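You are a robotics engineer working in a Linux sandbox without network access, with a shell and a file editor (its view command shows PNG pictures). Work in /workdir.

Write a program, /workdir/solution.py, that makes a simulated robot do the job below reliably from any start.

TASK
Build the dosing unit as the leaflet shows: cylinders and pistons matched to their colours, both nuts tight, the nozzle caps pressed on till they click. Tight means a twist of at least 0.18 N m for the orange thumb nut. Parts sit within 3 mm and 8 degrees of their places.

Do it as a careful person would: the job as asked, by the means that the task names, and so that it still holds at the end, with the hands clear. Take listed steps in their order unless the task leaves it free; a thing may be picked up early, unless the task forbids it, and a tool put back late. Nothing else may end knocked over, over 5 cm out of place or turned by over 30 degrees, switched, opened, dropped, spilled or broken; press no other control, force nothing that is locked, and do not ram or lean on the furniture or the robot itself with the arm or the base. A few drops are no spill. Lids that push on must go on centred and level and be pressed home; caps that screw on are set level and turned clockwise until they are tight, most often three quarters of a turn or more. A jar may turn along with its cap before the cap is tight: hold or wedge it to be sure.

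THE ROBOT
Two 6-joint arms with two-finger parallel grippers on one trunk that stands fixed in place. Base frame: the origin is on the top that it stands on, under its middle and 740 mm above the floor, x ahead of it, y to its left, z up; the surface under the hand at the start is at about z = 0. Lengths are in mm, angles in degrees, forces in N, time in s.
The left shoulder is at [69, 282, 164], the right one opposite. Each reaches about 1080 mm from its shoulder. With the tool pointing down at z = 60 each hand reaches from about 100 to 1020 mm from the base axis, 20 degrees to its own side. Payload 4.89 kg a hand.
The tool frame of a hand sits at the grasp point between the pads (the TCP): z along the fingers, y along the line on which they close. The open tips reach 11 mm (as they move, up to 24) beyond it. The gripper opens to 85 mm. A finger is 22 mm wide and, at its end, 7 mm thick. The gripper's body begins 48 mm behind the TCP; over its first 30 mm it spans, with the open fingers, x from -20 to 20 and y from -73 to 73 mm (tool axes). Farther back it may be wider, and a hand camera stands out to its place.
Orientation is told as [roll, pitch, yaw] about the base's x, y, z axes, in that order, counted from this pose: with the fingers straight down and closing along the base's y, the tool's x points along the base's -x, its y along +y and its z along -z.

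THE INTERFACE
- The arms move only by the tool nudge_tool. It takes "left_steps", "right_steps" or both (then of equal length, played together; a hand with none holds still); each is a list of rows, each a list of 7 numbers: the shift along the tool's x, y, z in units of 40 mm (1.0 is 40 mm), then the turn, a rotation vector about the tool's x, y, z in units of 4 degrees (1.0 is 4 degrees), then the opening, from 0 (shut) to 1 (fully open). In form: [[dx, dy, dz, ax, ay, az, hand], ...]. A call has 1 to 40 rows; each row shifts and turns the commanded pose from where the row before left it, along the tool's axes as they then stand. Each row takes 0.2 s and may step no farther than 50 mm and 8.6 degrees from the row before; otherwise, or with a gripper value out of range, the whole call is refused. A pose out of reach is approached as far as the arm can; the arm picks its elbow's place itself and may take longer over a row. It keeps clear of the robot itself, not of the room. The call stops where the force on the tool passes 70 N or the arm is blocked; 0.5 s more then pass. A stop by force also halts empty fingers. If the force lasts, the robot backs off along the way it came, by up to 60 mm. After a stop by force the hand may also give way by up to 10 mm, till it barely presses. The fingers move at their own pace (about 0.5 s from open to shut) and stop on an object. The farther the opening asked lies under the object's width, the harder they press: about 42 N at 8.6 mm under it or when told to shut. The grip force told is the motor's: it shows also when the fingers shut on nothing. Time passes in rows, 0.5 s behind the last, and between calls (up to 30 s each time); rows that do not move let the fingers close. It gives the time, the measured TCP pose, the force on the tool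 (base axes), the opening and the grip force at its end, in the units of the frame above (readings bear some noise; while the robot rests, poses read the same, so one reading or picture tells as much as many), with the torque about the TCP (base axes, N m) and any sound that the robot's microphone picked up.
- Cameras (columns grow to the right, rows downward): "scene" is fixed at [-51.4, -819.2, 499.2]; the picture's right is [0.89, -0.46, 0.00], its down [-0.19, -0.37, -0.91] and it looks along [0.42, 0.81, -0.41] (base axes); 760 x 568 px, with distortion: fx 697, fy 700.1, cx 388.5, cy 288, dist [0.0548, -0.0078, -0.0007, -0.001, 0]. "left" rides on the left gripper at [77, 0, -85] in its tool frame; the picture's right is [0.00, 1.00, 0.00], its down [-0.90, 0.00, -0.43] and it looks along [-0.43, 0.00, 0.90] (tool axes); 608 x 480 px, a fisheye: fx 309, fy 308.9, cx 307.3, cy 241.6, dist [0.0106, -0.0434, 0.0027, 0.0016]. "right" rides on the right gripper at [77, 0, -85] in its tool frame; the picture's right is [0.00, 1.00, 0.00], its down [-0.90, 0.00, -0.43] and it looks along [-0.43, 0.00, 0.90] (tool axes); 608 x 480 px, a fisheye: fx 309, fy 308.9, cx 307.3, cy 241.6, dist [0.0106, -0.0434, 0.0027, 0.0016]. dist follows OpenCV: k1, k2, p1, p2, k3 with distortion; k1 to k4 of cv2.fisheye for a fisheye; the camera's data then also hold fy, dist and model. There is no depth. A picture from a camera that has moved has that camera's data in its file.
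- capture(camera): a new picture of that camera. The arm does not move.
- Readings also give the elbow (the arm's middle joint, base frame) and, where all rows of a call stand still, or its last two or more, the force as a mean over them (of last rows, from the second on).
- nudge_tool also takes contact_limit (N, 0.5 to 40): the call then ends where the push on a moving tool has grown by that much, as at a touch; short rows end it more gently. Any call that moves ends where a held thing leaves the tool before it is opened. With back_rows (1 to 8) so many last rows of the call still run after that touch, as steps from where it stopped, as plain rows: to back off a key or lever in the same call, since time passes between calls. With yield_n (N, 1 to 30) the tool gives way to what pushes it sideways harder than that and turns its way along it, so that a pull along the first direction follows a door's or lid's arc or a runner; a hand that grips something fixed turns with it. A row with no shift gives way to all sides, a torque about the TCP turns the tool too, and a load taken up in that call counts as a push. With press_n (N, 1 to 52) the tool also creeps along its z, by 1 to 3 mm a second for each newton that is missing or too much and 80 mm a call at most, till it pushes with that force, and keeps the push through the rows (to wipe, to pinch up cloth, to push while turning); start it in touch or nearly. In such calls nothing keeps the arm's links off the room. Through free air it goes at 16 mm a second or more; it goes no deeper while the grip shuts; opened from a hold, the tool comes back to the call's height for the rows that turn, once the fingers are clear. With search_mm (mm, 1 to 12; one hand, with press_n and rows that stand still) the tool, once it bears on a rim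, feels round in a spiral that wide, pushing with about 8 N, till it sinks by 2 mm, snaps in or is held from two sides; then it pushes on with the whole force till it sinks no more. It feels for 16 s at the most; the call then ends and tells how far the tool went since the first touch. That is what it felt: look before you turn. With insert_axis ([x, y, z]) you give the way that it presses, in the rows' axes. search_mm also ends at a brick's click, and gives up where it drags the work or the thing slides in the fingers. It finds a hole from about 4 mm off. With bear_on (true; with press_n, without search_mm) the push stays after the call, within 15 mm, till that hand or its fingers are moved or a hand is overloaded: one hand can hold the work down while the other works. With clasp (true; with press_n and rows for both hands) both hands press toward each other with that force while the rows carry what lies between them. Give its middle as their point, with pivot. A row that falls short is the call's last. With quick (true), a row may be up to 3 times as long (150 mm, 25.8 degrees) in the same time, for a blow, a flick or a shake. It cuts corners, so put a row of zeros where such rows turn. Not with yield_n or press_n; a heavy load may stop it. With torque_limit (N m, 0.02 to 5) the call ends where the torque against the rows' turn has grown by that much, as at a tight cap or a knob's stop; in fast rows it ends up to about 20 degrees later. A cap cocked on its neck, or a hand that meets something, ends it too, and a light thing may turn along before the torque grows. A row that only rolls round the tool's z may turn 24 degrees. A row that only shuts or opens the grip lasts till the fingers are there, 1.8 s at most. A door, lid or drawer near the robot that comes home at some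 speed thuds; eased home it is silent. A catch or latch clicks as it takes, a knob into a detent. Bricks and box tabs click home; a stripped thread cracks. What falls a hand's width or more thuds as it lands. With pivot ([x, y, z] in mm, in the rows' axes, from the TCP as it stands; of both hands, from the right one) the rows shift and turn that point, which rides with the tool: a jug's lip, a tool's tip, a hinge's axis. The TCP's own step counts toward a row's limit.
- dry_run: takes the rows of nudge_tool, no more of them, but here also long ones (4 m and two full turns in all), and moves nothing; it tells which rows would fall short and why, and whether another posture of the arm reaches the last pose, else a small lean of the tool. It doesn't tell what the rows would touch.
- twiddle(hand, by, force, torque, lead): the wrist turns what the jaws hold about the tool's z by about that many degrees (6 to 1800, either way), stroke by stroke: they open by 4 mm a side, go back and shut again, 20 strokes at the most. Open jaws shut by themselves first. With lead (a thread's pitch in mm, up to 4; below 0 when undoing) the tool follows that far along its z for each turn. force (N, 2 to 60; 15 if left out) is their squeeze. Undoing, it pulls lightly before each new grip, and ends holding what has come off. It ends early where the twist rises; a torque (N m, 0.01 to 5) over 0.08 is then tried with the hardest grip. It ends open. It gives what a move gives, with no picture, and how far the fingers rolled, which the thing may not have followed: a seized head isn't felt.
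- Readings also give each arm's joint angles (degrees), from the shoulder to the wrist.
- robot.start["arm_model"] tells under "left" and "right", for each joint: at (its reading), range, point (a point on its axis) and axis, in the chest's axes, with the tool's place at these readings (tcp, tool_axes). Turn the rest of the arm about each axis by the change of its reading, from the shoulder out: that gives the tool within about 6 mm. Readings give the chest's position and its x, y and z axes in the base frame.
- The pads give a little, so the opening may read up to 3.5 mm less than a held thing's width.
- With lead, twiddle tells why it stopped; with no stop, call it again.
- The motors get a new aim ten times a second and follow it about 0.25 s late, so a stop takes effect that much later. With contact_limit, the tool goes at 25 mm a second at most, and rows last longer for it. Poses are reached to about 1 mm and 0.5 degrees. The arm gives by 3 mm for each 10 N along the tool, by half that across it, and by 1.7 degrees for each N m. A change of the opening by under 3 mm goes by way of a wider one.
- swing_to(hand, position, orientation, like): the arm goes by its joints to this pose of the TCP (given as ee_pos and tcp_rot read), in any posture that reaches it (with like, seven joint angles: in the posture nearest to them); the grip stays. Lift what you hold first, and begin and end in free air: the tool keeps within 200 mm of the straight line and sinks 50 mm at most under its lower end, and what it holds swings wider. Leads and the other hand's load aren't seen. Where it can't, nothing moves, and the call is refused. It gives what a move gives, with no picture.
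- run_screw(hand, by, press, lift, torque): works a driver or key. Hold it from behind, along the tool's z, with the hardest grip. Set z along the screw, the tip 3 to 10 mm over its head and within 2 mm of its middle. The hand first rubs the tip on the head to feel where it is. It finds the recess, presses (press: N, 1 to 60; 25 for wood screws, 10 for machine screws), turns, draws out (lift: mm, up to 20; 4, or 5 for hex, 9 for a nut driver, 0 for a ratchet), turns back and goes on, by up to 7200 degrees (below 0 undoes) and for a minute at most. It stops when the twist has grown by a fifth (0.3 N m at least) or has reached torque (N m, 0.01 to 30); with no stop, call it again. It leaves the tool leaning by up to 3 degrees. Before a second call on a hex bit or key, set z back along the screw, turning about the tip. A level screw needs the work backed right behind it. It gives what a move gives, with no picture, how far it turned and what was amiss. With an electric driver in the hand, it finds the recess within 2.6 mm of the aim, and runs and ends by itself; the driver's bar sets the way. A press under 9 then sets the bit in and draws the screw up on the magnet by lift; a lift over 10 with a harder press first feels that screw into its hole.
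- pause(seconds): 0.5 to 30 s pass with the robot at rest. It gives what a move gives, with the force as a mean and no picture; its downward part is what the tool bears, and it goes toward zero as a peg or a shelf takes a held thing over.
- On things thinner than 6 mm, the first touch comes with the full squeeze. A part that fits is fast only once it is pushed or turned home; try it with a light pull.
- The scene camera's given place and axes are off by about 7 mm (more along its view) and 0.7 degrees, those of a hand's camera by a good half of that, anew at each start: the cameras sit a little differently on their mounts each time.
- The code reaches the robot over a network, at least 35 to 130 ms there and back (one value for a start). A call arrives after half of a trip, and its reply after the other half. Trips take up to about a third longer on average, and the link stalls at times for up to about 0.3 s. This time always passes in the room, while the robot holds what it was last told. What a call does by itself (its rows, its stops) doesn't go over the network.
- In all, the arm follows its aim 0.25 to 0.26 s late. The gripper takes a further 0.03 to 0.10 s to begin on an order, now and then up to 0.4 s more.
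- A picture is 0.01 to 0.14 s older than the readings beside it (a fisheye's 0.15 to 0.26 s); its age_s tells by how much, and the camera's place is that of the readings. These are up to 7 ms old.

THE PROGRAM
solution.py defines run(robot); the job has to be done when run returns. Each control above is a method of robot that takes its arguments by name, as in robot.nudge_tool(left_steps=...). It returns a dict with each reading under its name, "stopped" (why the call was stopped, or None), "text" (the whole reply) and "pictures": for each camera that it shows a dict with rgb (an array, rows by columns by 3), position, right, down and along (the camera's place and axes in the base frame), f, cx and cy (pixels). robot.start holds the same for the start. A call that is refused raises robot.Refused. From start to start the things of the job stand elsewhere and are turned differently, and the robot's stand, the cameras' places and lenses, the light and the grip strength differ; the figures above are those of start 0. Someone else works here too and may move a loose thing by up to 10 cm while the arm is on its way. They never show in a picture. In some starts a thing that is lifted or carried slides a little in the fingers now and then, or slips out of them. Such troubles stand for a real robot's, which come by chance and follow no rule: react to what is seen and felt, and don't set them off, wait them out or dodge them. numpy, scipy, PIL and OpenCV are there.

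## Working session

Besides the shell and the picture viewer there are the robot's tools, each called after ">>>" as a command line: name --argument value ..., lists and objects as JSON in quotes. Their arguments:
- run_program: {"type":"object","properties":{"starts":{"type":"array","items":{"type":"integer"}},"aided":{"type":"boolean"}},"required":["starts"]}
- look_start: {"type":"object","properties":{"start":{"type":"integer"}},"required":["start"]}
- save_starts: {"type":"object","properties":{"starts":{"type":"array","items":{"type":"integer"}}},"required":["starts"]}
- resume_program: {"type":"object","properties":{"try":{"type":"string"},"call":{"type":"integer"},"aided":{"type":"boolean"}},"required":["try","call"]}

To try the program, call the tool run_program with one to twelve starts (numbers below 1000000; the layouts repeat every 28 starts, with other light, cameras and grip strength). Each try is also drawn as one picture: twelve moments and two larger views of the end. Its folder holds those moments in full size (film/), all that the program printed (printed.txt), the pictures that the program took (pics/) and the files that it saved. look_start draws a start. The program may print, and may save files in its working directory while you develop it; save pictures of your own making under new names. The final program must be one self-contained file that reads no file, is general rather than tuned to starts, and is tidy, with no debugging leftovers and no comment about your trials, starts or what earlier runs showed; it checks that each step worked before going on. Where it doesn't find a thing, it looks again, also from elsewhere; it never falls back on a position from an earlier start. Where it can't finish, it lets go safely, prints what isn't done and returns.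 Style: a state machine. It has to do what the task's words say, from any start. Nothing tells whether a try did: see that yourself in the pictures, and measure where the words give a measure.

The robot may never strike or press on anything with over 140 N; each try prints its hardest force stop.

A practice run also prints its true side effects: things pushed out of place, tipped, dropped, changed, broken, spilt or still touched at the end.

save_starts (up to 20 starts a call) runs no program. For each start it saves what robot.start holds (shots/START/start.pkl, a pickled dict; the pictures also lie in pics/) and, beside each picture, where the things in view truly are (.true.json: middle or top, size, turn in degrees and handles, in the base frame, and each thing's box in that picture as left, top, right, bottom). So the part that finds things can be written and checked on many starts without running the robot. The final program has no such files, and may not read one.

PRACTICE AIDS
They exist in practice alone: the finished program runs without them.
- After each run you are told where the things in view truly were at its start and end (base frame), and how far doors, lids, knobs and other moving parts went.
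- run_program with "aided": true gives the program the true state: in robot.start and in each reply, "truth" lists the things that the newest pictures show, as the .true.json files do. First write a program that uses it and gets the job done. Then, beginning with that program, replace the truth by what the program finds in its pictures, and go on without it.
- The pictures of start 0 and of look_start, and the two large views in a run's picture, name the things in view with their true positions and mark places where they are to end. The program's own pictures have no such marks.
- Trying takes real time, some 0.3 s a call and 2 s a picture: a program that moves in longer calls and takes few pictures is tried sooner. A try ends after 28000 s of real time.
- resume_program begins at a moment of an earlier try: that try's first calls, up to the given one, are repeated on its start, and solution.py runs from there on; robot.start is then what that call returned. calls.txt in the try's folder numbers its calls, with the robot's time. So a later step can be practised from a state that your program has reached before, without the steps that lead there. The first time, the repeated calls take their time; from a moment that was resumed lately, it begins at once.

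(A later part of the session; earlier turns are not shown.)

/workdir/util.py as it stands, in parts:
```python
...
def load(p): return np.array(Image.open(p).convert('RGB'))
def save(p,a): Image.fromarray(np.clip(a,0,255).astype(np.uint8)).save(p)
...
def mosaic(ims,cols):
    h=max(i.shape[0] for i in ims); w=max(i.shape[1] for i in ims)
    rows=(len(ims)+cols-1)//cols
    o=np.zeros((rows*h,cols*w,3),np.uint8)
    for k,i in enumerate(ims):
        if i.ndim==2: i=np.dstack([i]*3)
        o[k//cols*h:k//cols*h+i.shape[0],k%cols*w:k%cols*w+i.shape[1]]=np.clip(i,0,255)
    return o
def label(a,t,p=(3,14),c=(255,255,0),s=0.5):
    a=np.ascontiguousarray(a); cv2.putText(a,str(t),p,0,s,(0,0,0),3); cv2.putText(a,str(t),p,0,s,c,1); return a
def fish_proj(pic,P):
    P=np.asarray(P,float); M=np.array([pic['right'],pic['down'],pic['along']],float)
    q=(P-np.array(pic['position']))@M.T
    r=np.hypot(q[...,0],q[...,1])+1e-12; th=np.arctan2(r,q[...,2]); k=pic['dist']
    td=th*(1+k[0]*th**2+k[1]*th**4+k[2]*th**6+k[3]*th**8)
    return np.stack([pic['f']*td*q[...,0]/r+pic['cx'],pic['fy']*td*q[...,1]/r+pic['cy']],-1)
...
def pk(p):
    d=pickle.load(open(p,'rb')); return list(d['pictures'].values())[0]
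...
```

>>> run_program --starts '[0]'

```text
start 0: the program ran to its end; ended at 70 s after 50 calls; force stops 0; side effects: none; picture: runs/005_start0/film.png
truly, at the start (base frame, mm): red pump cylinder middle [413.0, 143.0, 28.0], turned 10.0 degrees; red piston middle [464.0, -208.0, 36.0], turned -49.0 degrees; filling nozzle middle [470.0, 68.0, 8.0], turned -32.0 degrees; green pump cylinder middle [452.0, 236.0, 28.0], turned -98.0 degrees; green piston middle [460.0, -323.0, 36.0], turned -48.0 degrees; filling nozzle middle [508.0, -222.0, 8.0], turned -155.0 degrees; yellow pump cylinder middle [361.0, 113.0, 28.0], turned 168.0 degrees; yellow piston middle [319.0, -96.0, 36.0], turned -144.0 degrees; filling nozzle middle [527.0, -12.0, 8.0], turned 11.0 degrees; black drive bar middle [261.0, -53.0, 16.0], turned -94.0 degrees; purple nozzle cap middle [212.0, -337.0, 8.0], turned -159.0 degrees; purple nozzle cap middle [514.0, -382.0, 8.0], turned -43.0 degrees; purple nozzle cap middle [259.0, -194.0, 8.0], turned -135.0 degrees; orange thumb nut middle [271.0, 162.0, 9.0], turned 87.0 degrees; orange thumb nut middle [339.0, 227.0, 9.0], turned -152.0 degrees; leaflet middle [636.0, -110.0, 133.0], turned -90.0 degrees
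truly, at the end (base frame, mm): red pump cylinder middle [413.0, 143.0, 28.0], turned 10.0 degrees; red piston middle [464.0, -208.0, 36.0], turned -49.0 degrees; filling nozzle middle [470.0, 68.0, 8.0], turned -32.0 degrees; green pump cylinder middle [452.0, 236.0, 28.0], turned -98.0 degrees; green piston middle [460.0, -323.0, 36.0], turned -48.0 degrees; filling nozzle middle [508.0, -222.0, 8.0], turned -155.0 degrees; yellow pump cylinder middle [361.0, 113.0, 28.0], turned 168.0 degrees; yellow piston middle [319.0, -96.0, 36.0], turned -144.0 degrees; filling nozzle middle [527.0, -12.0, 8.0], turned 11.0 degrees; black drive bar middle [261.0, -53.0, 16.0], turned -94.0 degrees; purple nozzle cap middle [212.0, -337.0, 8.0], turned -159.0 degrees; purple nozzle cap middle [514.0, -382.0, 8.0], turned -43.0 degrees; purple nozzle cap middle [259.0, -194.0, 8.0], turned -135.0 degrees; orange thumb nut middle [271.0, 162.0, 9.0], turned 87.0 degrees; orange thumb nut middle [339.0, 227.0, 9.0], turned -152.0 degrees; grey parts block middle [397.0, -350.0, 14.0], turned -90.0 degrees
4  0.7 -0.2] [ 0.   0.  -0.2] None
45.9 d [0. 0. 0.] err [0.4 0.3 0.3] [-0.1  0.1 -0.2] None
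48.9 d [0. 0. 0.] err [-0.2  0.5 -0.1] [ 0.  -0.1  0.3] None
contact
50.3 d [  0.   0. -20.] err [ 0.  -0.6 -0.6] [ 0.  -0.1  0.1] None
51.7 d [ 0.  0. 20.] err [ 0.4 -1.  -0.4] [ 0.  -0.1  0.1] None
52.7 0.8 67.7 0.0
53.7 0.5 42.1 0.1
54.7 0.3 25.2 0.2
55.7 0.2 17.2 0.0
56.7 0.1 8.7 0.2
57.7 0 0.0 29.8
58.7 0.25 20.7 0.1
60.1 1 85.2 0.0
t: 61.7
left_ee_pos: [534.8, 315.6, 341.7]
left_tcp_rot: [0.0, 0.0, 0.0]
left_force: [1.6, 0.7, 0.1]
left_mean force: [-0.03, 0.14, 0.18]
left_wrist_torque: [0.0, -0.03, -0.01]
left_finger_gap: 85.3
left_grasp_force: 0.1
left_joint angles: [-3.6, -3.3, 0.0, 94.0, 90.7, 90.0, -3.6]
left_elbow: [33.6, 410.6, 587.0]
right_ee_pos: [401.1, -200.4, 299.7]
right_tcp_rot: [0.0, -0.1, 0.1]
right_force: [0.1, -0.4, -0.3]
right_mean force: [0.02, 0.04, 0.09]
right_wrist_torque: [-0.02, 0.03, -0.03]
right_finger_gap: 85.2
right_grasp_force: 0.2
right_joint angles: [13.5, -14.7, 0.0, 109.6, 95.0, 90.0, 13.4]
right_elbow: [-46.7, -437.6, 575.4]
chest position: [0.0, 0.2, 163.9]
chest axes: [[1.0, 0.0, 0.0], [0.0, 1.0, 0.0], [0.0, 0.0, 1.0]]
t: 64.6
left_ee_pos: [534.8, 315.5, 341.7]
left_tcp_rot: [0.0, 0.0, 0.0]
left_force: [0.2, 0.3, -0.6]
left_wrist_torque: [0.0, 0.01, 0.01]
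left_finger_gap: 85.3
left_grasp_force: 0.2
left_joint angles: [-3.6, -3.3, 0.0, 94.0, 90.7, 90.0, -3.6]
left_elbow: [33.6, 410.6, 587.0]
right_ee_pos: [300.0, -299.8, 299.8]
right_tcp_rot: [0.2, 0.2, 90.1]
right_force: [0.1, -0.2, -0.1]
right_wrist_torque: [0.01, -0.01, 0.03]
right_finger_gap: 85.2
right_grasp_force: 0.0
right_joint angles: [-3.2, -37.1, 0.0, 121.4, 84.1, 90.2, -93.2]
right_elbow: [-195.5, -399.6, 503.5]
chest position: [0.0, 0.2, 163.9]
chest axes: [[1.0, 0.0, 0.0], [0.0, 1.0, 0.0], [0.0, 0.0, 1.0]]
t: 70.1
left_ee_pos: [534.8, 315.6, 341.7]
left_tcp_rot: [0.0, 0.0, 0.0]
left_force: [-0.1, -0.1, 0.1]
left_wrist_torque: [0.03, -0.02, 0.0]
left_finger_gap: 85.3
left_grasp_force: 0.0
left_joint angles: [-3.6, -3.3, 0.0, 94.0, 90.7, 90.0, -3.6]
left_elbow: [33.6, 410.6, 587.0]
right_ee_pos: [300.0, -300.1, 299.8]
right_tcp_rot: [-0.2, 0.1, -150.0]
right_force: [0.7, 0.4, -0.4]
right_wrist_torque: [0.0, -0.03, -0.02]
right_finger_gap: 85.2
right_grasp_force: 0.0
right_joint angles: [-3.6, -37.4, 0.0, 121.5, 84.1, 89.8, 146.3]
right_elbow: [-199.4, -397.6, 499.3]
chest position: [0.0, 0.2, 163.9]
chest axes: [[1.0, 0.0, 0.0], [0.0, 1.0, 0.0], [0.0, 0.0, 1.0]]
```

>>> save_starts --starts '[28,33,41,61,69,1005]'

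```text
shots/28: start.pkl, pics/000_scene.true.json, pics/000_right.true.json, pics/000_left.true.json
shots/33: start.pkl, pics/000_scene.true.json, pics/000_right.true.json, pics/000_left.true.json
shots/41: start.pkl, pics/000_scene.true.json, pics/000_right.true.json, pics/000_left.true.json
shots/61: start.pkl, pics/000_scene.true.json, pics/000_right.true.json, pics/000_left.true.json
shots/69: start.pkl, pics/000_scene.true.json, pics/000_right.true.json, pics/000_left.true.json
shots/1005: start.pkl, pics/000_scene.true.json, pics/000_right.true.json, pics/000_left.true.json
```

```bash
cd /workdir; head -42 runs/005_start0/printed.txt; cat > lay.py <<'E'
from util import *
import sys
def things(i):
    T={}
    for c in ['scene','left','right']:
        for t in json.load(open(f'shots/{i}/pics/000_{c}.true.json'))['things']:
            T[(t['name'],tuple(t['centre']))]=t
    return T
if __name__=='__main__':
  for i in sys.argv[1:]:
    T=things(i)
    d=pickle.load(open(f'shots/{i}/start.pkl','rb'))
    print(i,d['left_ee_pos'],d['right_ee_pos'],d['pictures']['right']['f'],d['pictures']['right']['cx'])
    s=''
    for k,t in sorted(T.items()):
        n=''.join(w[0] for w in k[0].split())
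        s+=f"{n}({k[1][0]:.0f},{k[1][1]:.0f},{k[1][2]:.0f}"+(f";{t['yaw']:.0f},{t['tilt']}" if n in('fn','bdb','l') or t['tilt'] else '')+') '
    print('   ',s)
E
python3 lay.py 28 33 41 69
```

```text
1.8 d [-183.7   71.1  -42.8] err [-0.2 -1.  -0.4] [-0.1 -0.2 -0. ] None
3.0 d [0. 0. 0.] err [ 0.1 -1.  -0.4] [0. 0. 0.] None
4.8 d [0. 0. 0.] err [ 0.1 -1.  -0.4] [0. 0. 0.] None
5.6 d [1. 0. 0.] err [ 0.7 -0.5 -0.3] [0. 0. 0.] None
6.4 d [1. 0. 0.] err [-0.3  0.2 -0.4] [0. 0. 0.] None
7.2 d [-1.  0.  0.] err [ 0.7  0.2 -0.4] [0. 0. 0.] None
8.0 d [-1.  0.  0.] err [0.  0.  0.5] [0. 0. 0.] None
8.8 d [0. 1. 0.] err [-0.5 -0.4 -0.2] [0. 0. 0.] None
9.6 d [0. 1. 0.] err [ 0.2 -0.1 -0.4] [0. 0. 0.] None
10.4 d [ 0. -1.  0.] err [ 0.2  0.9 -0.3] [0. 0. 0.] None
11.3 d [ 0. -1.  0.] err [-0.2  0.3  0.8] [0. 0. 0.] None
12.1 d [0. 0. 1.] err [-0.2  0.4 -0.3] [0. 0. 0.] None
12.9 d [ 0.  0. -1.] err [-0.2  0.4  0.7] [0. 0. 0.] None
13.7 d [0.3 0.  0. ] err [ 0.   0.  -0.4] [0. 0. 0.] None
14.5 d [0.3 0.  0. ] err [0.2 1.  0.2] [0. 0. 0.] None
15.3 d [0.  0.3 0. ] err [0.2 0.7 0.4] [0. 0. 0.] None
16.1 d [0.  0.3 0. ] err [0.2 0.4 0.3] [0. 0. 0.] None
16.9 d [5. 0. 0.] err [0.  0.2 0.1] [0. 0. 0.] None
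17.8 d [-5.  0.  0.] err [ 0.7  0.6 -0.2] [0. 0. 0.] None
18.6 d [0. 5. 0.] err [ 0.5 -0.3 -0.4] [0. 0. 0.] None
19.4 d [ 0. -5.  0.] err [ 0.6 -0.  -0.4] [0. 0. 0.] None
20.2 d [  0.   0. -20.] err [ 0.8  0.2 -0.3] [0. 0. 0.] None
21.0 d [  0.   0. -20.] err [1.  0.2 0.5] [0.  0.1 0. ] None
21.8 d [ 0.  0. 40.] err [1.  0.4 0.3] [ 0.  -0.1  0. ] None
23.0 d [-100.    0.    0.] err [-0.5  0.5 -0.6] [ 0.  -0.2  0. ] None
24.2 d [100.   0.   0.] err [-2.   1.7  0.5] [0.  0.2 0. ] None
25.4 d [  0. 100.   0.] err [0.2 2.2 0.4] [-0.3  0.   0. ] None
26.6 d [   0. -100.    0.] err [-0.5  0.9 -1.5] [0.3 0.  0. ] None
slow
28.9 d [  0.   0. -40.] err [ 0.6  0.6 -0.3] [0. 0. 0.] None
31.1 d [ 0.  0. 40.] err [ 0.2 -0.1  0. ] [0. 0. 0.] None
33.7 d [-50.   0.   0.] err [0.  0.6 0.4] [ 0.  -0.1  0. ] None
36.3 d [50.  0.  0.] err [ 0.8 -0.2 -0.7] [0.  0.1 0. ] None
rot
37.7 d [0. 0. 0.] err [ 0.8 -0.   0.4] [ 0.09  0.05 -0.  ] None
39.9 d [0. 0. 0.] err [ 0.1  0.3 -0.1] [-0.   0.1  0.2] None
42.9 d [0. 0. 0.] err [ 0.4  0.7 -0.2] [ 0.   0.  -0.2] None
45.9 d [0. 0. 0.] err [0.4 0.3 0.3] [-0.1  0.1 -0.2] None
48.9 d [0. 0. 0.] err [-0.2  0.5 -0.1] [ 0.  -0.1  0.3] None
contact
50.3 d [  0.   0. -20.] err [ 0.  -0.6 -0.6] [ 0.  -0.1  0.1] None
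51.7 d [ 0.  0. 20.] err [ 0.4 -1.  -0.4] [ 0.  -0.1  0.1] None
28 [498.9, 256.4, 329.1] [539.9, -152.7, 350.6] 309.0 307.3
    bdb(261,-53,16;-94,0) fn(470,68,8;-32,90) fn(508,-222,8;-155,90) fn(527,-12,8;11,90) gp(460,-323,36) gpc(452,236,28) l(636,-110,133;-90,0) otn(271,162,9) otn(339,227,9) pnc(212,-337,8) pnc(259,-194,8) pnc(514,-382,8) rp(464,-208,36) rpc(413,143,28) yp(319,-96,36) ypc(361,113,28) 
33 [489.3, 274.2, 362.5] [468.9, -75.4, 386.8] 309.0 307.3
    bdb(240,51,16;-78,0) fn(266,-360,8;92,90) fn(461,-85,27;-62,25) fn(477,-307,8;-38,90) gp(286,-175,36) gpc(385,132,28) l(621,-49,133;-89,0) otn(316,205,9) otn(532,276,9) pnc(161,-189,8) pnc(225,-263,8) pnc(234,-188,8) rp(324,-128,36) rpc(322,130,28) yp(210,-132,36) ypc(336,334,28) 
41 [574.8, 399.8, 359.0] [471.2, -57.5, 386.4] 309.0 307.3
    bdb(254,5,16;-108,0) fn(160,-243,8;139,90) fn(179,-168,8;177,90) fn(448,-397,8;168,90) gp(74,-277,10;23,84) gpc(114,33,28) l(586,-110,133;-90,0) otn(200,199,9) otn(439,-105,9) pnc(140,-77,8) pnc(173,20,8) pnc(441,-196,8) rp(235,-297,36) rpc(549,200,28) yp(430,-254,36) ypc(358,259,28) 
69 [603.4, 375.8, 299.9] [544.8, -133.9, 354.5] 309.0 307.3
    bdb(254,5,16;-108,0) fn(160,-243,8;139,90) fn(179,-168,8;177,90) fn(448,-397,8;168,90) gp(74,-277,10;23,84) gpc(114,33,28) l(586,-110,133;-90,0) otn(200,199,9) otn(439,-105,9) pnc(140,-77,8) pnc(173,20,8) pnc(441,-196,8) rp(235,-297,36) rpc(549,200,28) yp(430,-254,36) ypc(358,259,28) 
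```

```bash
cd /workdir; cat > lib0.py <<'E'
import numpy as np, cv2, pickle, time
from scipy.spatial.transform import Rotation as Rot
np.set_printoptions(precision=2,suppress=True)
R0=np.diag([-1.,1.,-1.])
CAM=np.array([77,0,-85.])
LOG=None
def log(*a):
    global LOG
    if LOG is None: LOG=open('log.txt','w')
    print(*a,file=LOG,flush=True)
def rpy(r,p,y): return Rot.from_euler('xyz',[r,p,y],degrees=True).as_matrix()@R0
def torpy(R): return Rot.from_matrix(R@R0.T).as_euler('xyz',degrees=True)
class Arm:
    def __init__(s,robot,side,sh):
        s.r=robot; s.side=side; s.sh=sh; s.open=min(1,s.g('finger_gap')/85); s.sync()
    def sync(s): s.cp=s.p; s.cR=s.R
    def g(s,k): return s.sh['last'][s.side+'_'+k]
    @property
    def p(s): return np.array(s.g('ee_pos'),float)
    @property
    def R(s): return rpy(*s.g('tcp_rot'))
    def rows(s,p,R,step=40,ang=8):
        p0=s.cp; Ra=s.cR
        rv=Rot.from_matrix(Ra.T@R).as_rotvec(degrees=True); d=np.array(p,float)-p0
        n=max(1,int(np.ceil(max(np.linalg.norm(d)/step,np.linalg.norm(rv)/ang))))
        out=[];Rk=Ra
        for k in range(n):
            out.append([*(Rk.T@d/n/40),*(rv/n/4),s.open])
            Rk=Rk@Rot.from_rotvec(rv/n,degrees=True).as_matrix()
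        return [[float(v) for v in r] for r in out]
    def send(s,rows,**kw):
        for i in range(0,len(rows),40):
            r=s.r.nudge_tool(**{s.side+'_steps':rows[i:i+40]},**kw); s.sh['last']=r
            if r['stopped']: break
        return r
    def go(s,p,R=None,step=40,ang=8,hand=None,still=0,**kw):
        if hand is not None: s.open=hand
        R=s.cR if R is None else R
        r=s.send(s.rows(p,R,step,ang)+[[0,0,0,0,0,0,s.open]]*still,**kw)
        s.cp=np.array(p,float); s.cR=R
        if r['stopped'] or np.linalg.norm(s.p-s.cp)>6: s.show('STOP'); s.sync()
        return r
    def swing(s,p,R,**kw):
        r=s.r.swing_to(hand=s.side,position=[float(v) for v in p],orientation=[float(v) for v in torpy(R)],**kw); s.sh['last']=r
        s.cp=np.array(p,float); s.cR=R; return r
    def grip(s,o,n=1):
        s.open=o; return s.send([[0,0,0,0,0,0,o]]*n)
    def show(s,t=''):
        r=s.sh['last']
        log(t,r['t'],s.side,s.g('ee_pos'),s.g('tcp_rot'),'F',s.g('force'),'T',s.g('wrist_torque'),'gap',s.g('finger_gap'),s.g('grasp_force'),r['stopped'],{k:v for k,v in r.items() if not k.startswith(('left_','right_','chest')) and 'joints allow' not in k and k not in('text','pictures','t','stopped','truth','arm_model')})
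    def cap(s,name=None,cam=None):
        r=s.r.capture(camera=cam or s.side)
        if name: 
            d=dict(r); d['read']={k:v for k,v in s.sh['last'].items() if k not in('pictures','text','truth')}
            pickle.dump(d,open(name+'.pkl','wb'))
        return r
    def camto(s,c,R,**kw): return s.go(np.array(c)-R@CAM,R,still=2,**kw)
    def camswing(s,c,R): s.swing(np.array(c)-R@CAM,R); s.grip(s.open,2)
def lookR(c,t,up):
    "tool rotation whose camera at c looks at t; picture top toward up"
    a=np.array(t,float)-c; a/=np.linalg.norm(a); d=-np.array(up,float); d-=a*(a@d); d/=np.linalg.norm(d); r=np.cross(d,a)
    Mt=np.array([[0,1,0],[-.9026,0,-.4305],[-.4305,0,.9026]])
    U,_,V=np.linalg.svd(np.array([r,d,a]).T@Mt); return U@V
E
cat lib0.py > solution.py; cat >> solution.py <<'E'
def run(robot):
    t0=time.time()
    sh={'last':robot.start}
    L=Arm(robot,'left',sh); A=Arm(robot,'right',sh)
    L.go([400,450,350])
    A.go([380,-200,330])
    k=0
    def shot(a,c,t,up,swing=True):
        nonlocal k
        R=lookR(c,t,up)
        try:
            a.camswing(c,R)
        except robot.Refused as e:
            log('refused',c,e); return
        a.show(k); a.cap('g%02d'%k); k+=1; log(time.time()-t0)
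    for c,t,up in [((380,-100,270),(385,-100,30),(-1,0,0)),((380,-170,270),(400,-120,30),(0,-1,0)),((380,-30,270),(400,-80,30),(0,1,0)),((420,-100,270),(390,-100,30),(1,0,0)),
        ((260,-100,230),(400,-100,40),(-1,0,0)),((380,-300,230),(400,-120,40),(0,-1,0)),((400,-350,210),(400,-350,0),(-1,0,0)),((260,-53,210),(260,-53,0),(-1,0,0)),
        ((250,-60,330),(0,0,100),(0,0,1)),((200,-20,330),(60,-330,100),(0,0,1))]:
        shot(A,np.array(c,float),t,up)
    A.swing([400,-400,350],rpy(0,0,0))
    for c,t,up in [((380,-100,270),(385,-100,30),(-1,0,0)),((380,-30,270),(400,-80,30),(0,1,0)),((420,-100,270),(390,-100,30),(1,0,0)),((430,90,190),(440,90,0),(-1,0,0)),
         ((620,400,230),(620,100,100),(0,0,1)),((100,280,330),(0,0,100),(0,0,1))]:
        shot(L,np.array(c,float),t,up)
    L.swing([350,200,350],rpy(0,0,0))
    A.swing([350,-100,300],rpy(0,0,0))
    shot(L,np.array((330,130,350.)),(330,-100,350),(0,0,1))
    A.grip(0.3); L.cap('g%02d'%k); k+=1
    A.swing([350,-100,300],rpy(0,0,90)); L.cap('g%02d'%k); k+=1
    A.grip(1); L.cap('g%02d'%k); k+=1
    A.grip(0); L.cap('g%02d'%k); k+=1
    A.grip(0.3); A.swing([350,-100,300],rpy(0,0,-90)); L.cap('g%02d'%k); k+=1
    log(time.time()-t0)
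E
```

```text
(no output)
```

>>> run_program --starts '[0]'

```text
start 0: the program ran to its end; ended at 82 s after 63 calls; force stops 0; side effects: none; picture: runs/007_start0/film.png
truly, at the start (base frame, mm): red pump cylinder middle [413.0, 143.0, 28.0], turned 10.0 degrees; red piston middle [464.0, -208.0, 36.0], turned -49.0 degrees; filling nozzle middle [470.0, 68.0, 8.0], turned -32.0 degrees; green pump cylinder middle [452.0, 236.0, 28.0], turned -98.0 degrees; green piston middle [460.0, -323.0, 36.0], turned -48.0 degrees; filling nozzle middle [508.0, -222.0, 8.0], turned -155.0 degrees; yellow pump cylinder middle [361.0, 113.0, 28.0], turned 168.0 degrees; yellow piston middle [319.0, -96.0, 36.0], turned -144.0 degrees; filling nozzle middle [527.0, -12.0, 8.0], turned 11.0 degrees; black drive bar middle [261.0, -53.0, 16.0], turned -94.0 degrees; purple nozzle cap middle [212.0, -337.0, 8.0], turned -159.0 degrees; purple nozzle cap middle [514.0, -382.0, 8.0], turned -43.0 degrees; purple nozzle cap middle [259.0, -194.0, 8.0], turned -135.0 degrees; orange thumb nut middle [271.0, 162.0, 9.0], turned 87.0 degrees; orange thumb nut middle [339.0, 227.0, 9.0], turned -152.0 degrees; leaflet middle [636.0, -110.0, 133.0], turned -90.0 degrees
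truly, at the end (base frame, mm): red pump cylinder middle [413.0, 143.0, 28.0], turned 10.0 degrees; red piston middle [464.0, -208.0, 36.0], turned -49.0 degrees; filling nozzle middle [470.0, 68.0, 8.0], turned -32.0 degrees; green pump cylinder middle [452.0, 236.0, 28.0], turned -98.0 degrees; green piston middle [460.0, -323.0, 36.0], turned -48.0 degrees; filling nozzle middle [508.0, -222.0, 8.0], turned -155.0 degrees; yellow pump cylinder middle [361.0, 113.0, 28.0], turned 168.0 degrees; yellow piston middle [319.0, -96.0, 36.0], turned -144.0 degrees; filling nozzle middle [527.0, -12.0, 8.0], turned 11.0 degrees; black drive bar middle [261.0, -53.0, 16.0], turned -94.0 degrees; purple nozzle cap middle [212.0, -337.0, 8.0], turned -159.0 degrees; purple nozzle cap middle [514.0, -382.0, 8.0], turned -43.0 degrees; purple nozzle cap middle [259.0, -194.0, 8.0], turned -135.0 degrees; orange thumb nut middle [271.0, 162.0, 9.0], turned 87.0 degrees; orange thumb nut middle [339.0, 227.0, 9.0], turned -152.0 degrees; grey bar rest middle [261.0, -53.0, 6.0], turned -94.0 degrees
```

```bash
cd /workdir; cut -c1-200 runs/006_start0/log.txt
```

```text
cut: runs/006_start0/log.txt: No such file or directory
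```

```bash
cd /workdir; cut -c1-130 runs/007_start0/log.txt | tail -12; python3 -c "
from util import *
fs=sorted(glob.glob('runs/007_start0/g*.pkl'))
ims=[label(pk(f)['rgb'].copy(),f[-7:-4]) for f in fs]
save('v/a.png',mosaic(ims[:12],3)); save('v/b.png',mosaic(ims[12:],3))
"
```

```text
59.05103063583374
11 52.4 left [388.1, -84.3, 169.7] [5.0, 13.5, -88.6] F [0.2, -0.1, 0.2] T [-0.01, 0.0, -0.02] gap 85.3 0.1 None {}
62.19638514518738
12 56.1 left [374.0, -99.7, 164.8] [0.0, 18.2, 180.0] F [-0.5, 0.0, -0.2] T [-0.02, 0.02, -0.03] gap 85.3 0.0 None {}
66.09304523468018
13 60.9 left [468.4, 90.0, 81.5] [-0.1, 22.4, -0.1] F [-0.6, 0.0, -0.1] T [-0.03, -0.02, -0.03] gap 85.3 0.1 None {}
70.39559412002563
14 65.6 left [619.9, 312.6, 156.4] [179.3, 87.9, -90.9] F [-0.4, -0.6, 0.2] T [0.0, 0.05, -0.01] gap 85.3 0.0 None {}
74.08368301391602
refused [100. 280. 330.] it found no way there; nothing moved
refused [330. 130. 350.] it found no way there; nothing moved
91.029128074646
```

View /workdir/v/a.png

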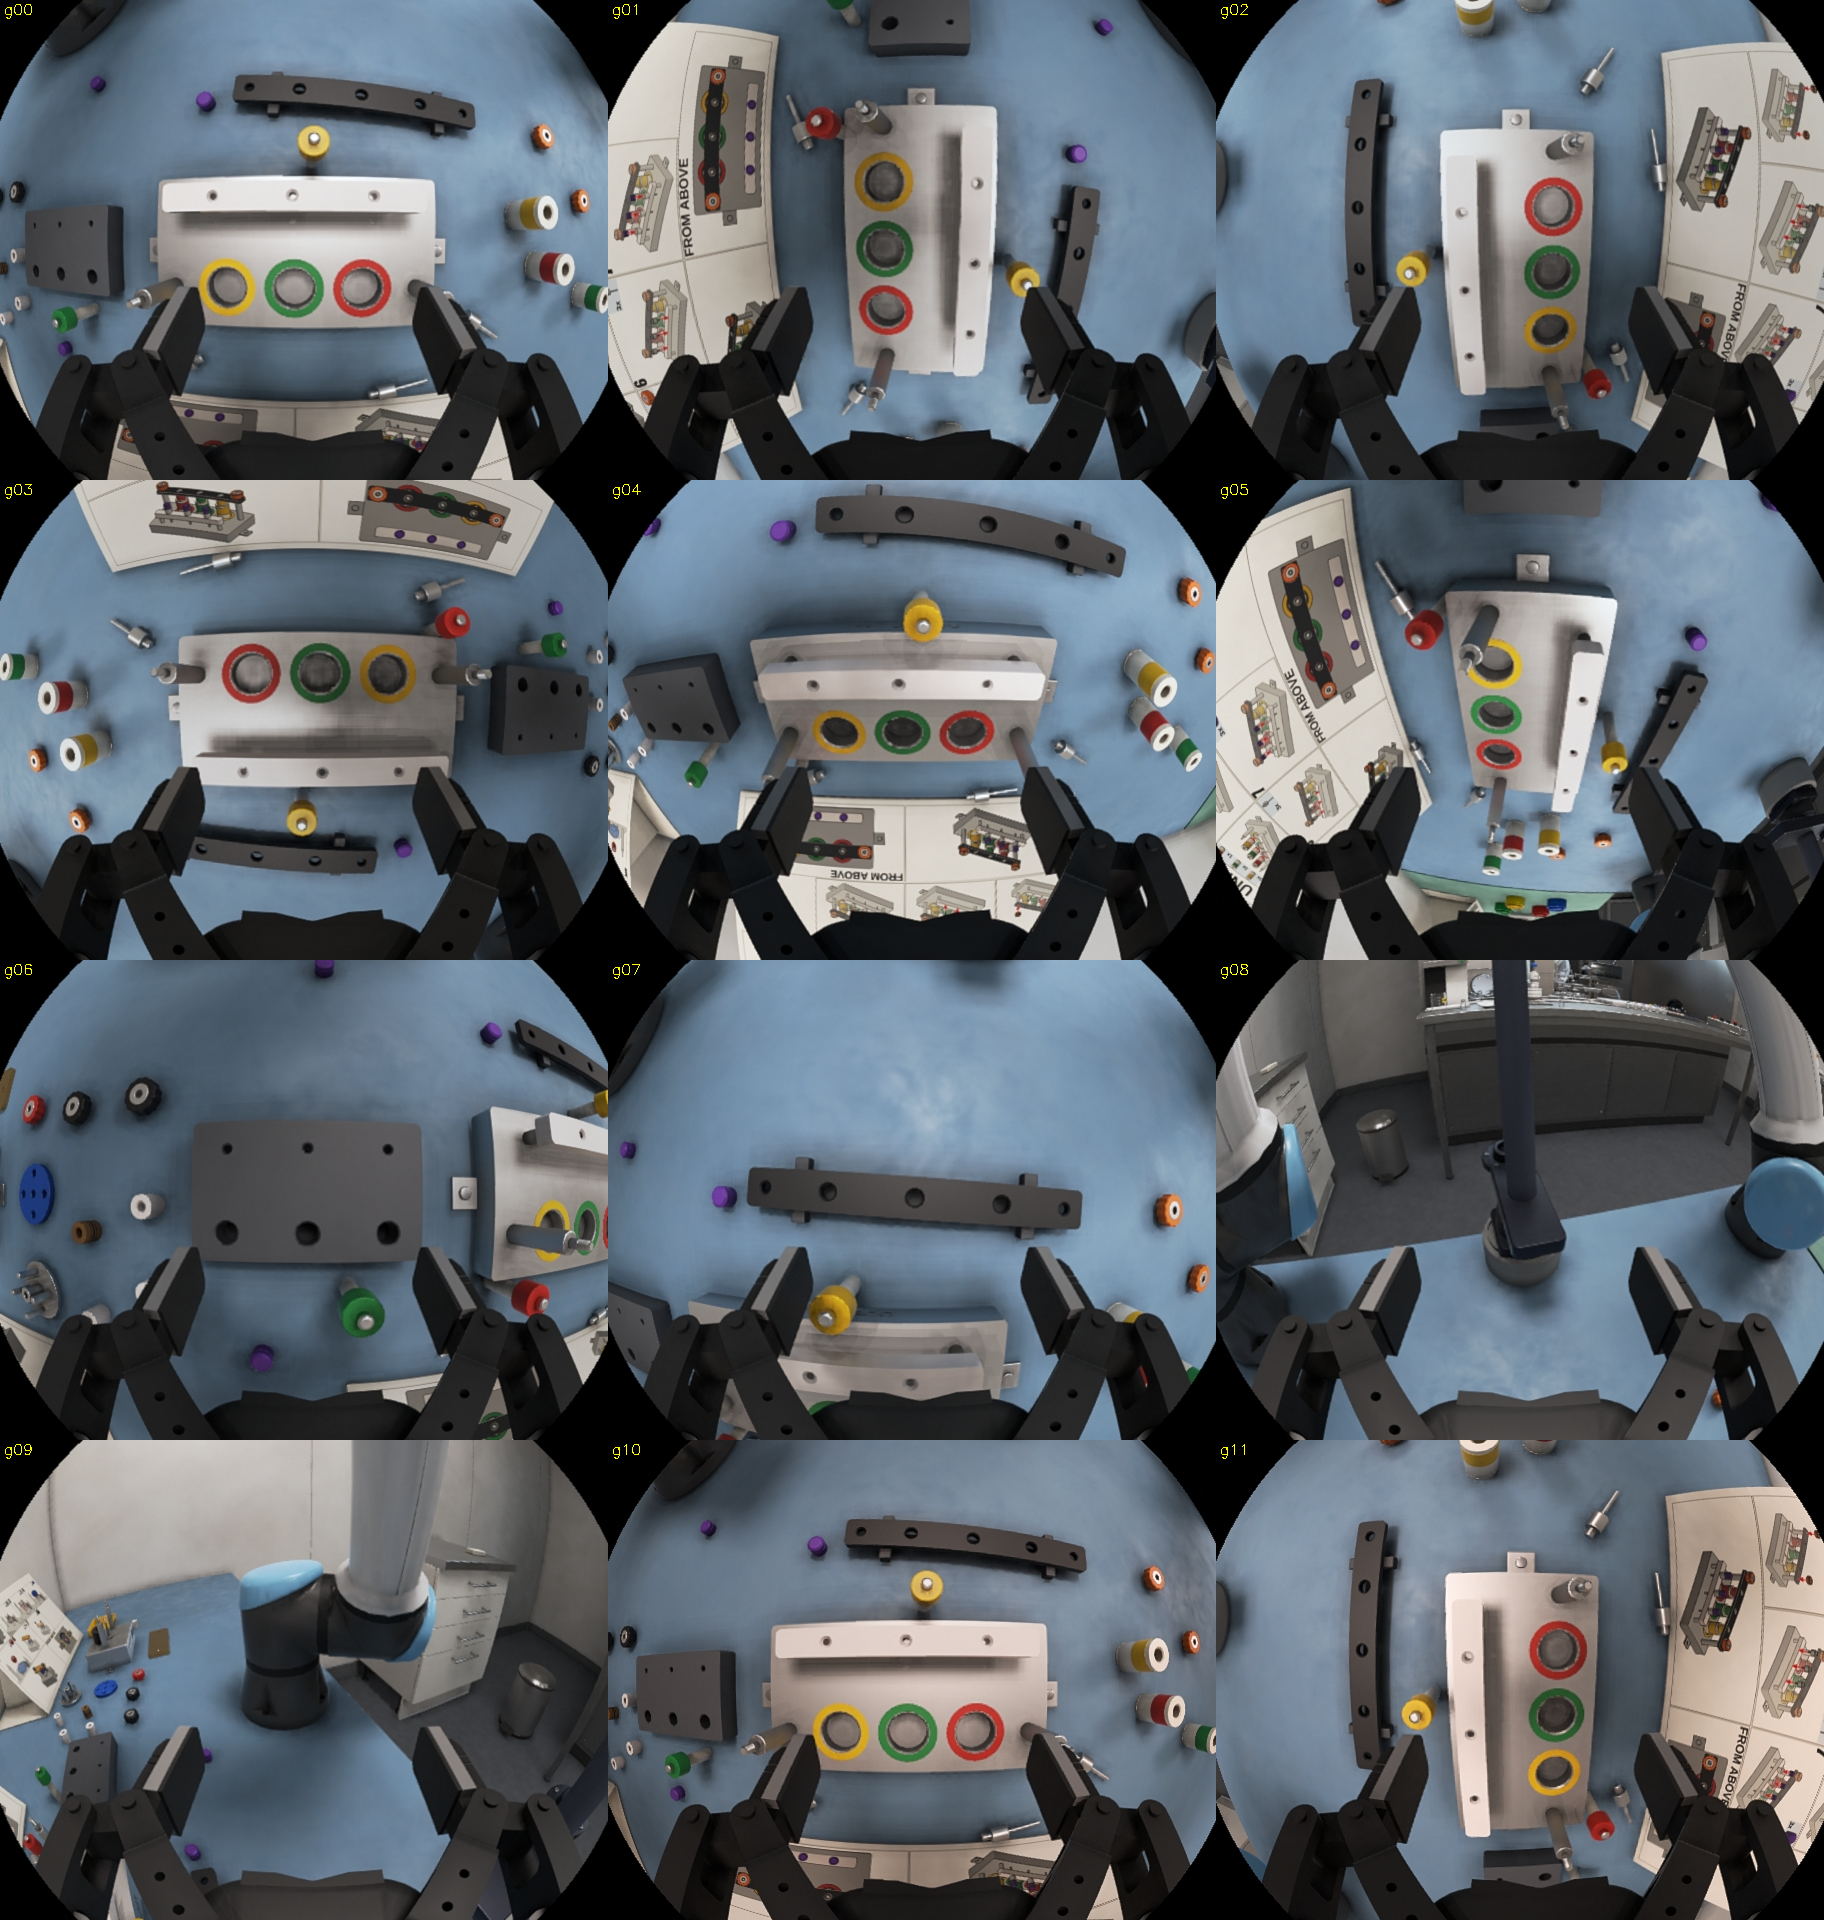

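View /workdir/v/b.png

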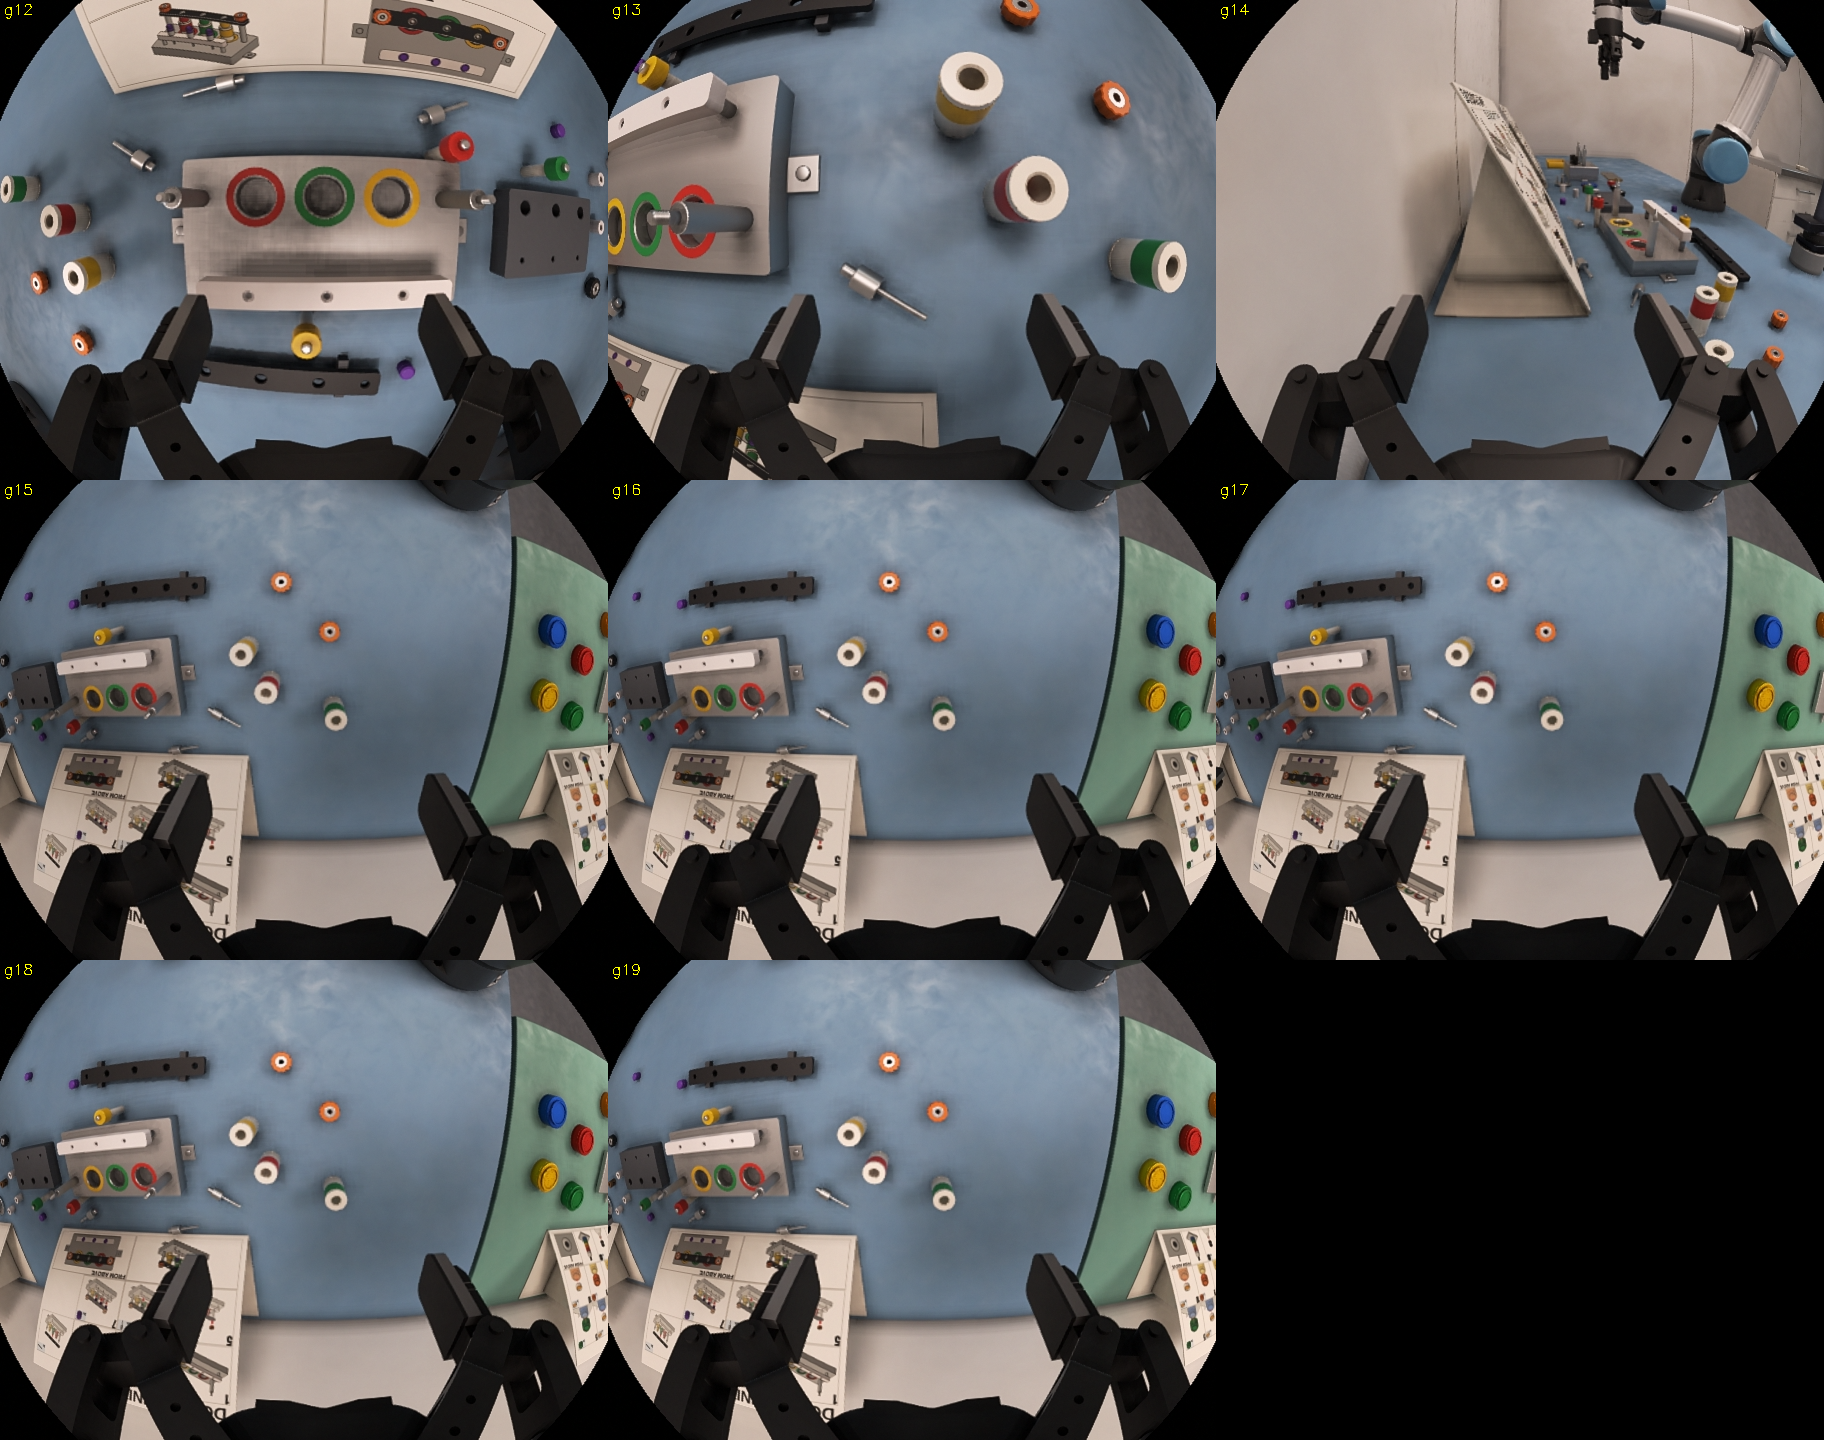

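```bash
cd /workdir; cat > geo.py <<'E'
from util import *
from scipy.optimize import least_squares
from scipy.spatial.transform import Rotation as Rot
from scipy.ndimage import map_coordinates
np.set_printoptions(precision=3,suppress=True,linewidth=160)
def corr(p,c):
    q=dict(p); M=np.array([p['right'],p['down'],p['along']],float); U,_,V=np.linalg.svd(M); M=U@V
    q['position']=np.array(p['position'])+M.T@c[:3]
    M=Rot.from_rotvec(np.radians(c[3:6])).as_matrix().T@M
    q['right'],q['down'],q['along']=M
    if len(c)>6: q['f']=p['f']*(1+c[6]/100); q['fy']=p['fy']*(1+c[6]/100); q['cx']=p['cx']+c[7]; q['cy']=p['cy']+c[8]
    return q
def ray(p,uv):
    uv=np.asarray(uv,float); x=(uv[...,0]-p['cx'])/p['f']; y=(uv[...,1]-p['cy'])/p['fy']; td=np.hypot(x,y)+1e-12
    th=td.copy(); k=p['dist']
    for _ in range(12): th=td/(1+k[0]*th**2+k[1]*th**4+k[2]*th**6+k[3]*th**8)
    d=np.stack([np.sin(th)*x/td,np.sin(th)*y/td,np.cos(th)],-1)
    return d@np.array([p['right'],p['down'],p['along']])
def onz(p,uv,z):
    d=ray(p,uv); o=np.array(p['position']); return o+d*((z-o[2])/d[...,2])[...,None]
def tri(obs):
    A=np.zeros((3,3)); b=np.zeros(3)
    for p,uv in obs:
        d=ray(p,uv); Q=np.eye(3)-np.outer(d,d); A+=Q; b+=Q@p['position']
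    return np.linalg.solve(A,b)
def edges(p,P,P2,w):
    u=fish_proj(p,P); t=fish_proj(p,P2)-u; t/=np.linalg.norm(t,axis=1,keepdims=True); n=np.stack([-t[:,1],t[:,0]],1)
    s=np.arange(-w-1,w+1.01,.25); g=(u[:,None]+s[None,:,None]*n[:,None]).astype(np.float32)
    im=cv2.GaussianBlur(p['rgb'].astype(np.float32),(0,0),.6)
    v=np.stack([map_coordinates(im[...,c],[g[...,1],g[...,0]],order=3,mode='nearest') for c in range(3)],-1)
    d=np.linalg.norm(v[:,4:]-v[:,:-4],axis=2); s=s[2:-2]
    k=d[:,1:-1].argmax(1)+1; i=np.arange(len(k)); a,b,c=d[i,k-1],d[i,k],d[i,k+1]
    off=s[k]+.25*np.clip(.5*(a-c)/np.minimum(a-2*b+c,-1e-6),-1,1)
    return u+off[:,None]*n,n,b
def circ(c,r,n=40,dt=0):
    a=np.arange(n)*2*np.pi/n+dt; return np.array(c)+r*np.stack([np.cos(a),np.sin(a),0*a],1)
E
cat > t1.py <<'E'
from geo import *
G={i:pk(f'runs/007_start0/g{i:02d}.pkl') for i in range(15)}
# yellow, green, red, holes
pts={0:[(228,287),(294,288),(362,287),(212,195),(293,195),(374,196)],1:[(276,182),(277,248),(278,309),(370,183),(367,263),(363,334)],
2:[(334,329),(336,271),(337,206),(253,356),(249,290),(246,212)],3:[(388,194),(320,193),(251,193),(399,291),(322,292),(243,291)],
4:[(232,252),(294,252),(358,252),(205,205),(291,204),(380,204)],5:[(280,182),(281,234),(283,272),(367,220),(358,273),(351,311)],
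10:[(233,290),(300,291),(368,290),(217,201),(298,200),(379,200)],11:[(338,332),(340,274),(342,209),(259,359),(254,294),(252,217)],12:[(391,197),(324,196),(255,197),(403,295),(327,297),(248,296)]}
for j in range(6): print(tri([(G[i],pts[i][j]) for i in pts]))
def model(x,dt=0):
    gx,gy,yaw,z,sp,ro,hx,hz,hs,hr=x
    R=Rot.from_euler('z',yaw,degrees=True).as_matrix()
    L=[circ([0,k*sp,z],ro,40,dt) for k in(-1,0,1)]+[circ([hx,k*hs,hz],hr,16,dt) for k in(-1,0,1)]
    return np.vstack(L)@R.T+[gx,gy,0]
def cen(x):
    gx,gy,yaw,z,sp,ro,hx,hz,hs,hr=x
    R=Rot.from_euler('z',yaw,degrees=True).as_matrix()
    return np.array([[0,k*sp,z] for k in(-1,0,1)]+[[hx,k*hs,hz] for k in(-1,0,1)])@R.T+[gx,gy,0]
for nc in (6,9):
  x=np.r_[[420,-110,0,28,55,23,-70,66,55,4],np.zeros(2*nc)]
  V=lambda x,i: corr(G[i],x[10:10+nc] if i<10 else x[10+nc:])
  r=least_squares(lambda x:np.r_[np.concatenate([(fish_proj(V(x,i),cen(x[:10]))-pts[i]).ravel() for i in pts]),x[10:]*.05,(x[5]-23),(x[9]-4)],x); x=r.x; print(x,r.fun.std())
  for it in range(4):
    E={i:edges(V(x,i),model(x[:10]),model(x[:10],.01),2.5 if it<1 else 1.5) for i in pts}
    f=lambda x:np.r_[np.concatenate([((fish_proj(V(x,i),model(x[:10]))-E[i][0])*E[i][1]).sum(1)*np.minimum(E[i][2]/15,1) for i in pts]),x[10:]*.02]
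    r=least_squares(f,x,loss='cauchy',f_scale=.3); x=r.x
  print(x); e=r.fun[:-2*nc].reshape(len(pts),-1); print(np.median(abs(e[:,:120]),axis=1),np.median(abs(e[:,120:]),axis=1))
  for i in pts:
    rr=least_squares(lambda d:(((fish_proj(V(x,i),model(x[:10]))+d-E[i][0])*E[i][1]).sum(1))[:120],[0,0],loss='cauchy',f_scale=.3); print(i,rr.x,end='; ')
  print()
  if nc==6: np.save('cal007.npy',x)
E
python3 t1.py
```

```text
[ 426.671 -165.659   19.742]
[ 426.819 -110.007   19.609]
[427.082 -54.049  18.456]
[ 356.395 -165.999   60.725]
[ 356.471 -109.987   60.432]
[356.353 -53.98   60.086]
[ 425.231 -109.775   -0.374   25.546   53.944   23.     -68.059   65.34    54.149    4.      -1.537    3.908    2.274    0.112    0.316    0.218   -3.37
   -1.006    2.818   -0.291    0.034    0.598] 0.6543298880702875
[ 425.501 -109.154    0.264   27.528   53.774   23.237  -67.862   63.505   53.798    2.401   -1.779    3.532    3.869    0.034    0.492   -0.258   -5.057
    1.01     5.124    0.244    0.417   -0.637]
[0.128 0.102 0.107 0.15  0.108 0.123 0.995 0.247 0.417] [0.198 0.322 0.242 0.334 0.387 0.392 1.003 0.66  0.84 ]
0 [-0.15   0.059]; 1 [0.049 0.023]; 2 [ 0.12  -0.064]; 3 [-0.197  0.062]; 4 [ 0.114 -0.075]; 5 [-0.041  0.027]; 10 [-1.499 -0.666]; 11 [-0.152  0.235]; 12 [0.574 0.083]; 
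[ 425.168 -109.736   -0.314   25.684   53.817   23.     -68.1     65.295   54.289    4.      -1.689    3.458   -1.397    0.057   -0.076    0.18     1.521
   -2.315   -0.333   -3.605   -2.302   -8.88     0.295    0.112    0.557    5.001    0.087   -5.009] 0.6282781445164609
[ 425.51  -109.174    0.22    27.48    53.802   23.254  -67.857   63.513   53.792    2.398   -1.858    3.542    3.698    0.255   -0.157   -0.212    0.046
   -3.578   -1.168   -4.919    2.563   13.688    5.004    2.746   -0.633   -3.831   12.032  -22.132]
[0.125 0.1   0.114 0.131 0.106 0.119 0.868 0.123 0.702] [0.179 0.358 0.208 0.332 0.332 0.375 0.938 0.579 0.726]
0 [-0.16   0.054]; 1 [0.051 0.019]; 2 [ 0.117 -0.068]; 3 [-0.165  0.066]; 4 [ 0.114 -0.066]; 5 [-0.035  0.032]; 10 [-1.469 -0.858]; 11 [-0.035  0.081]; 12 [ 0.937 -0.527]; 
```

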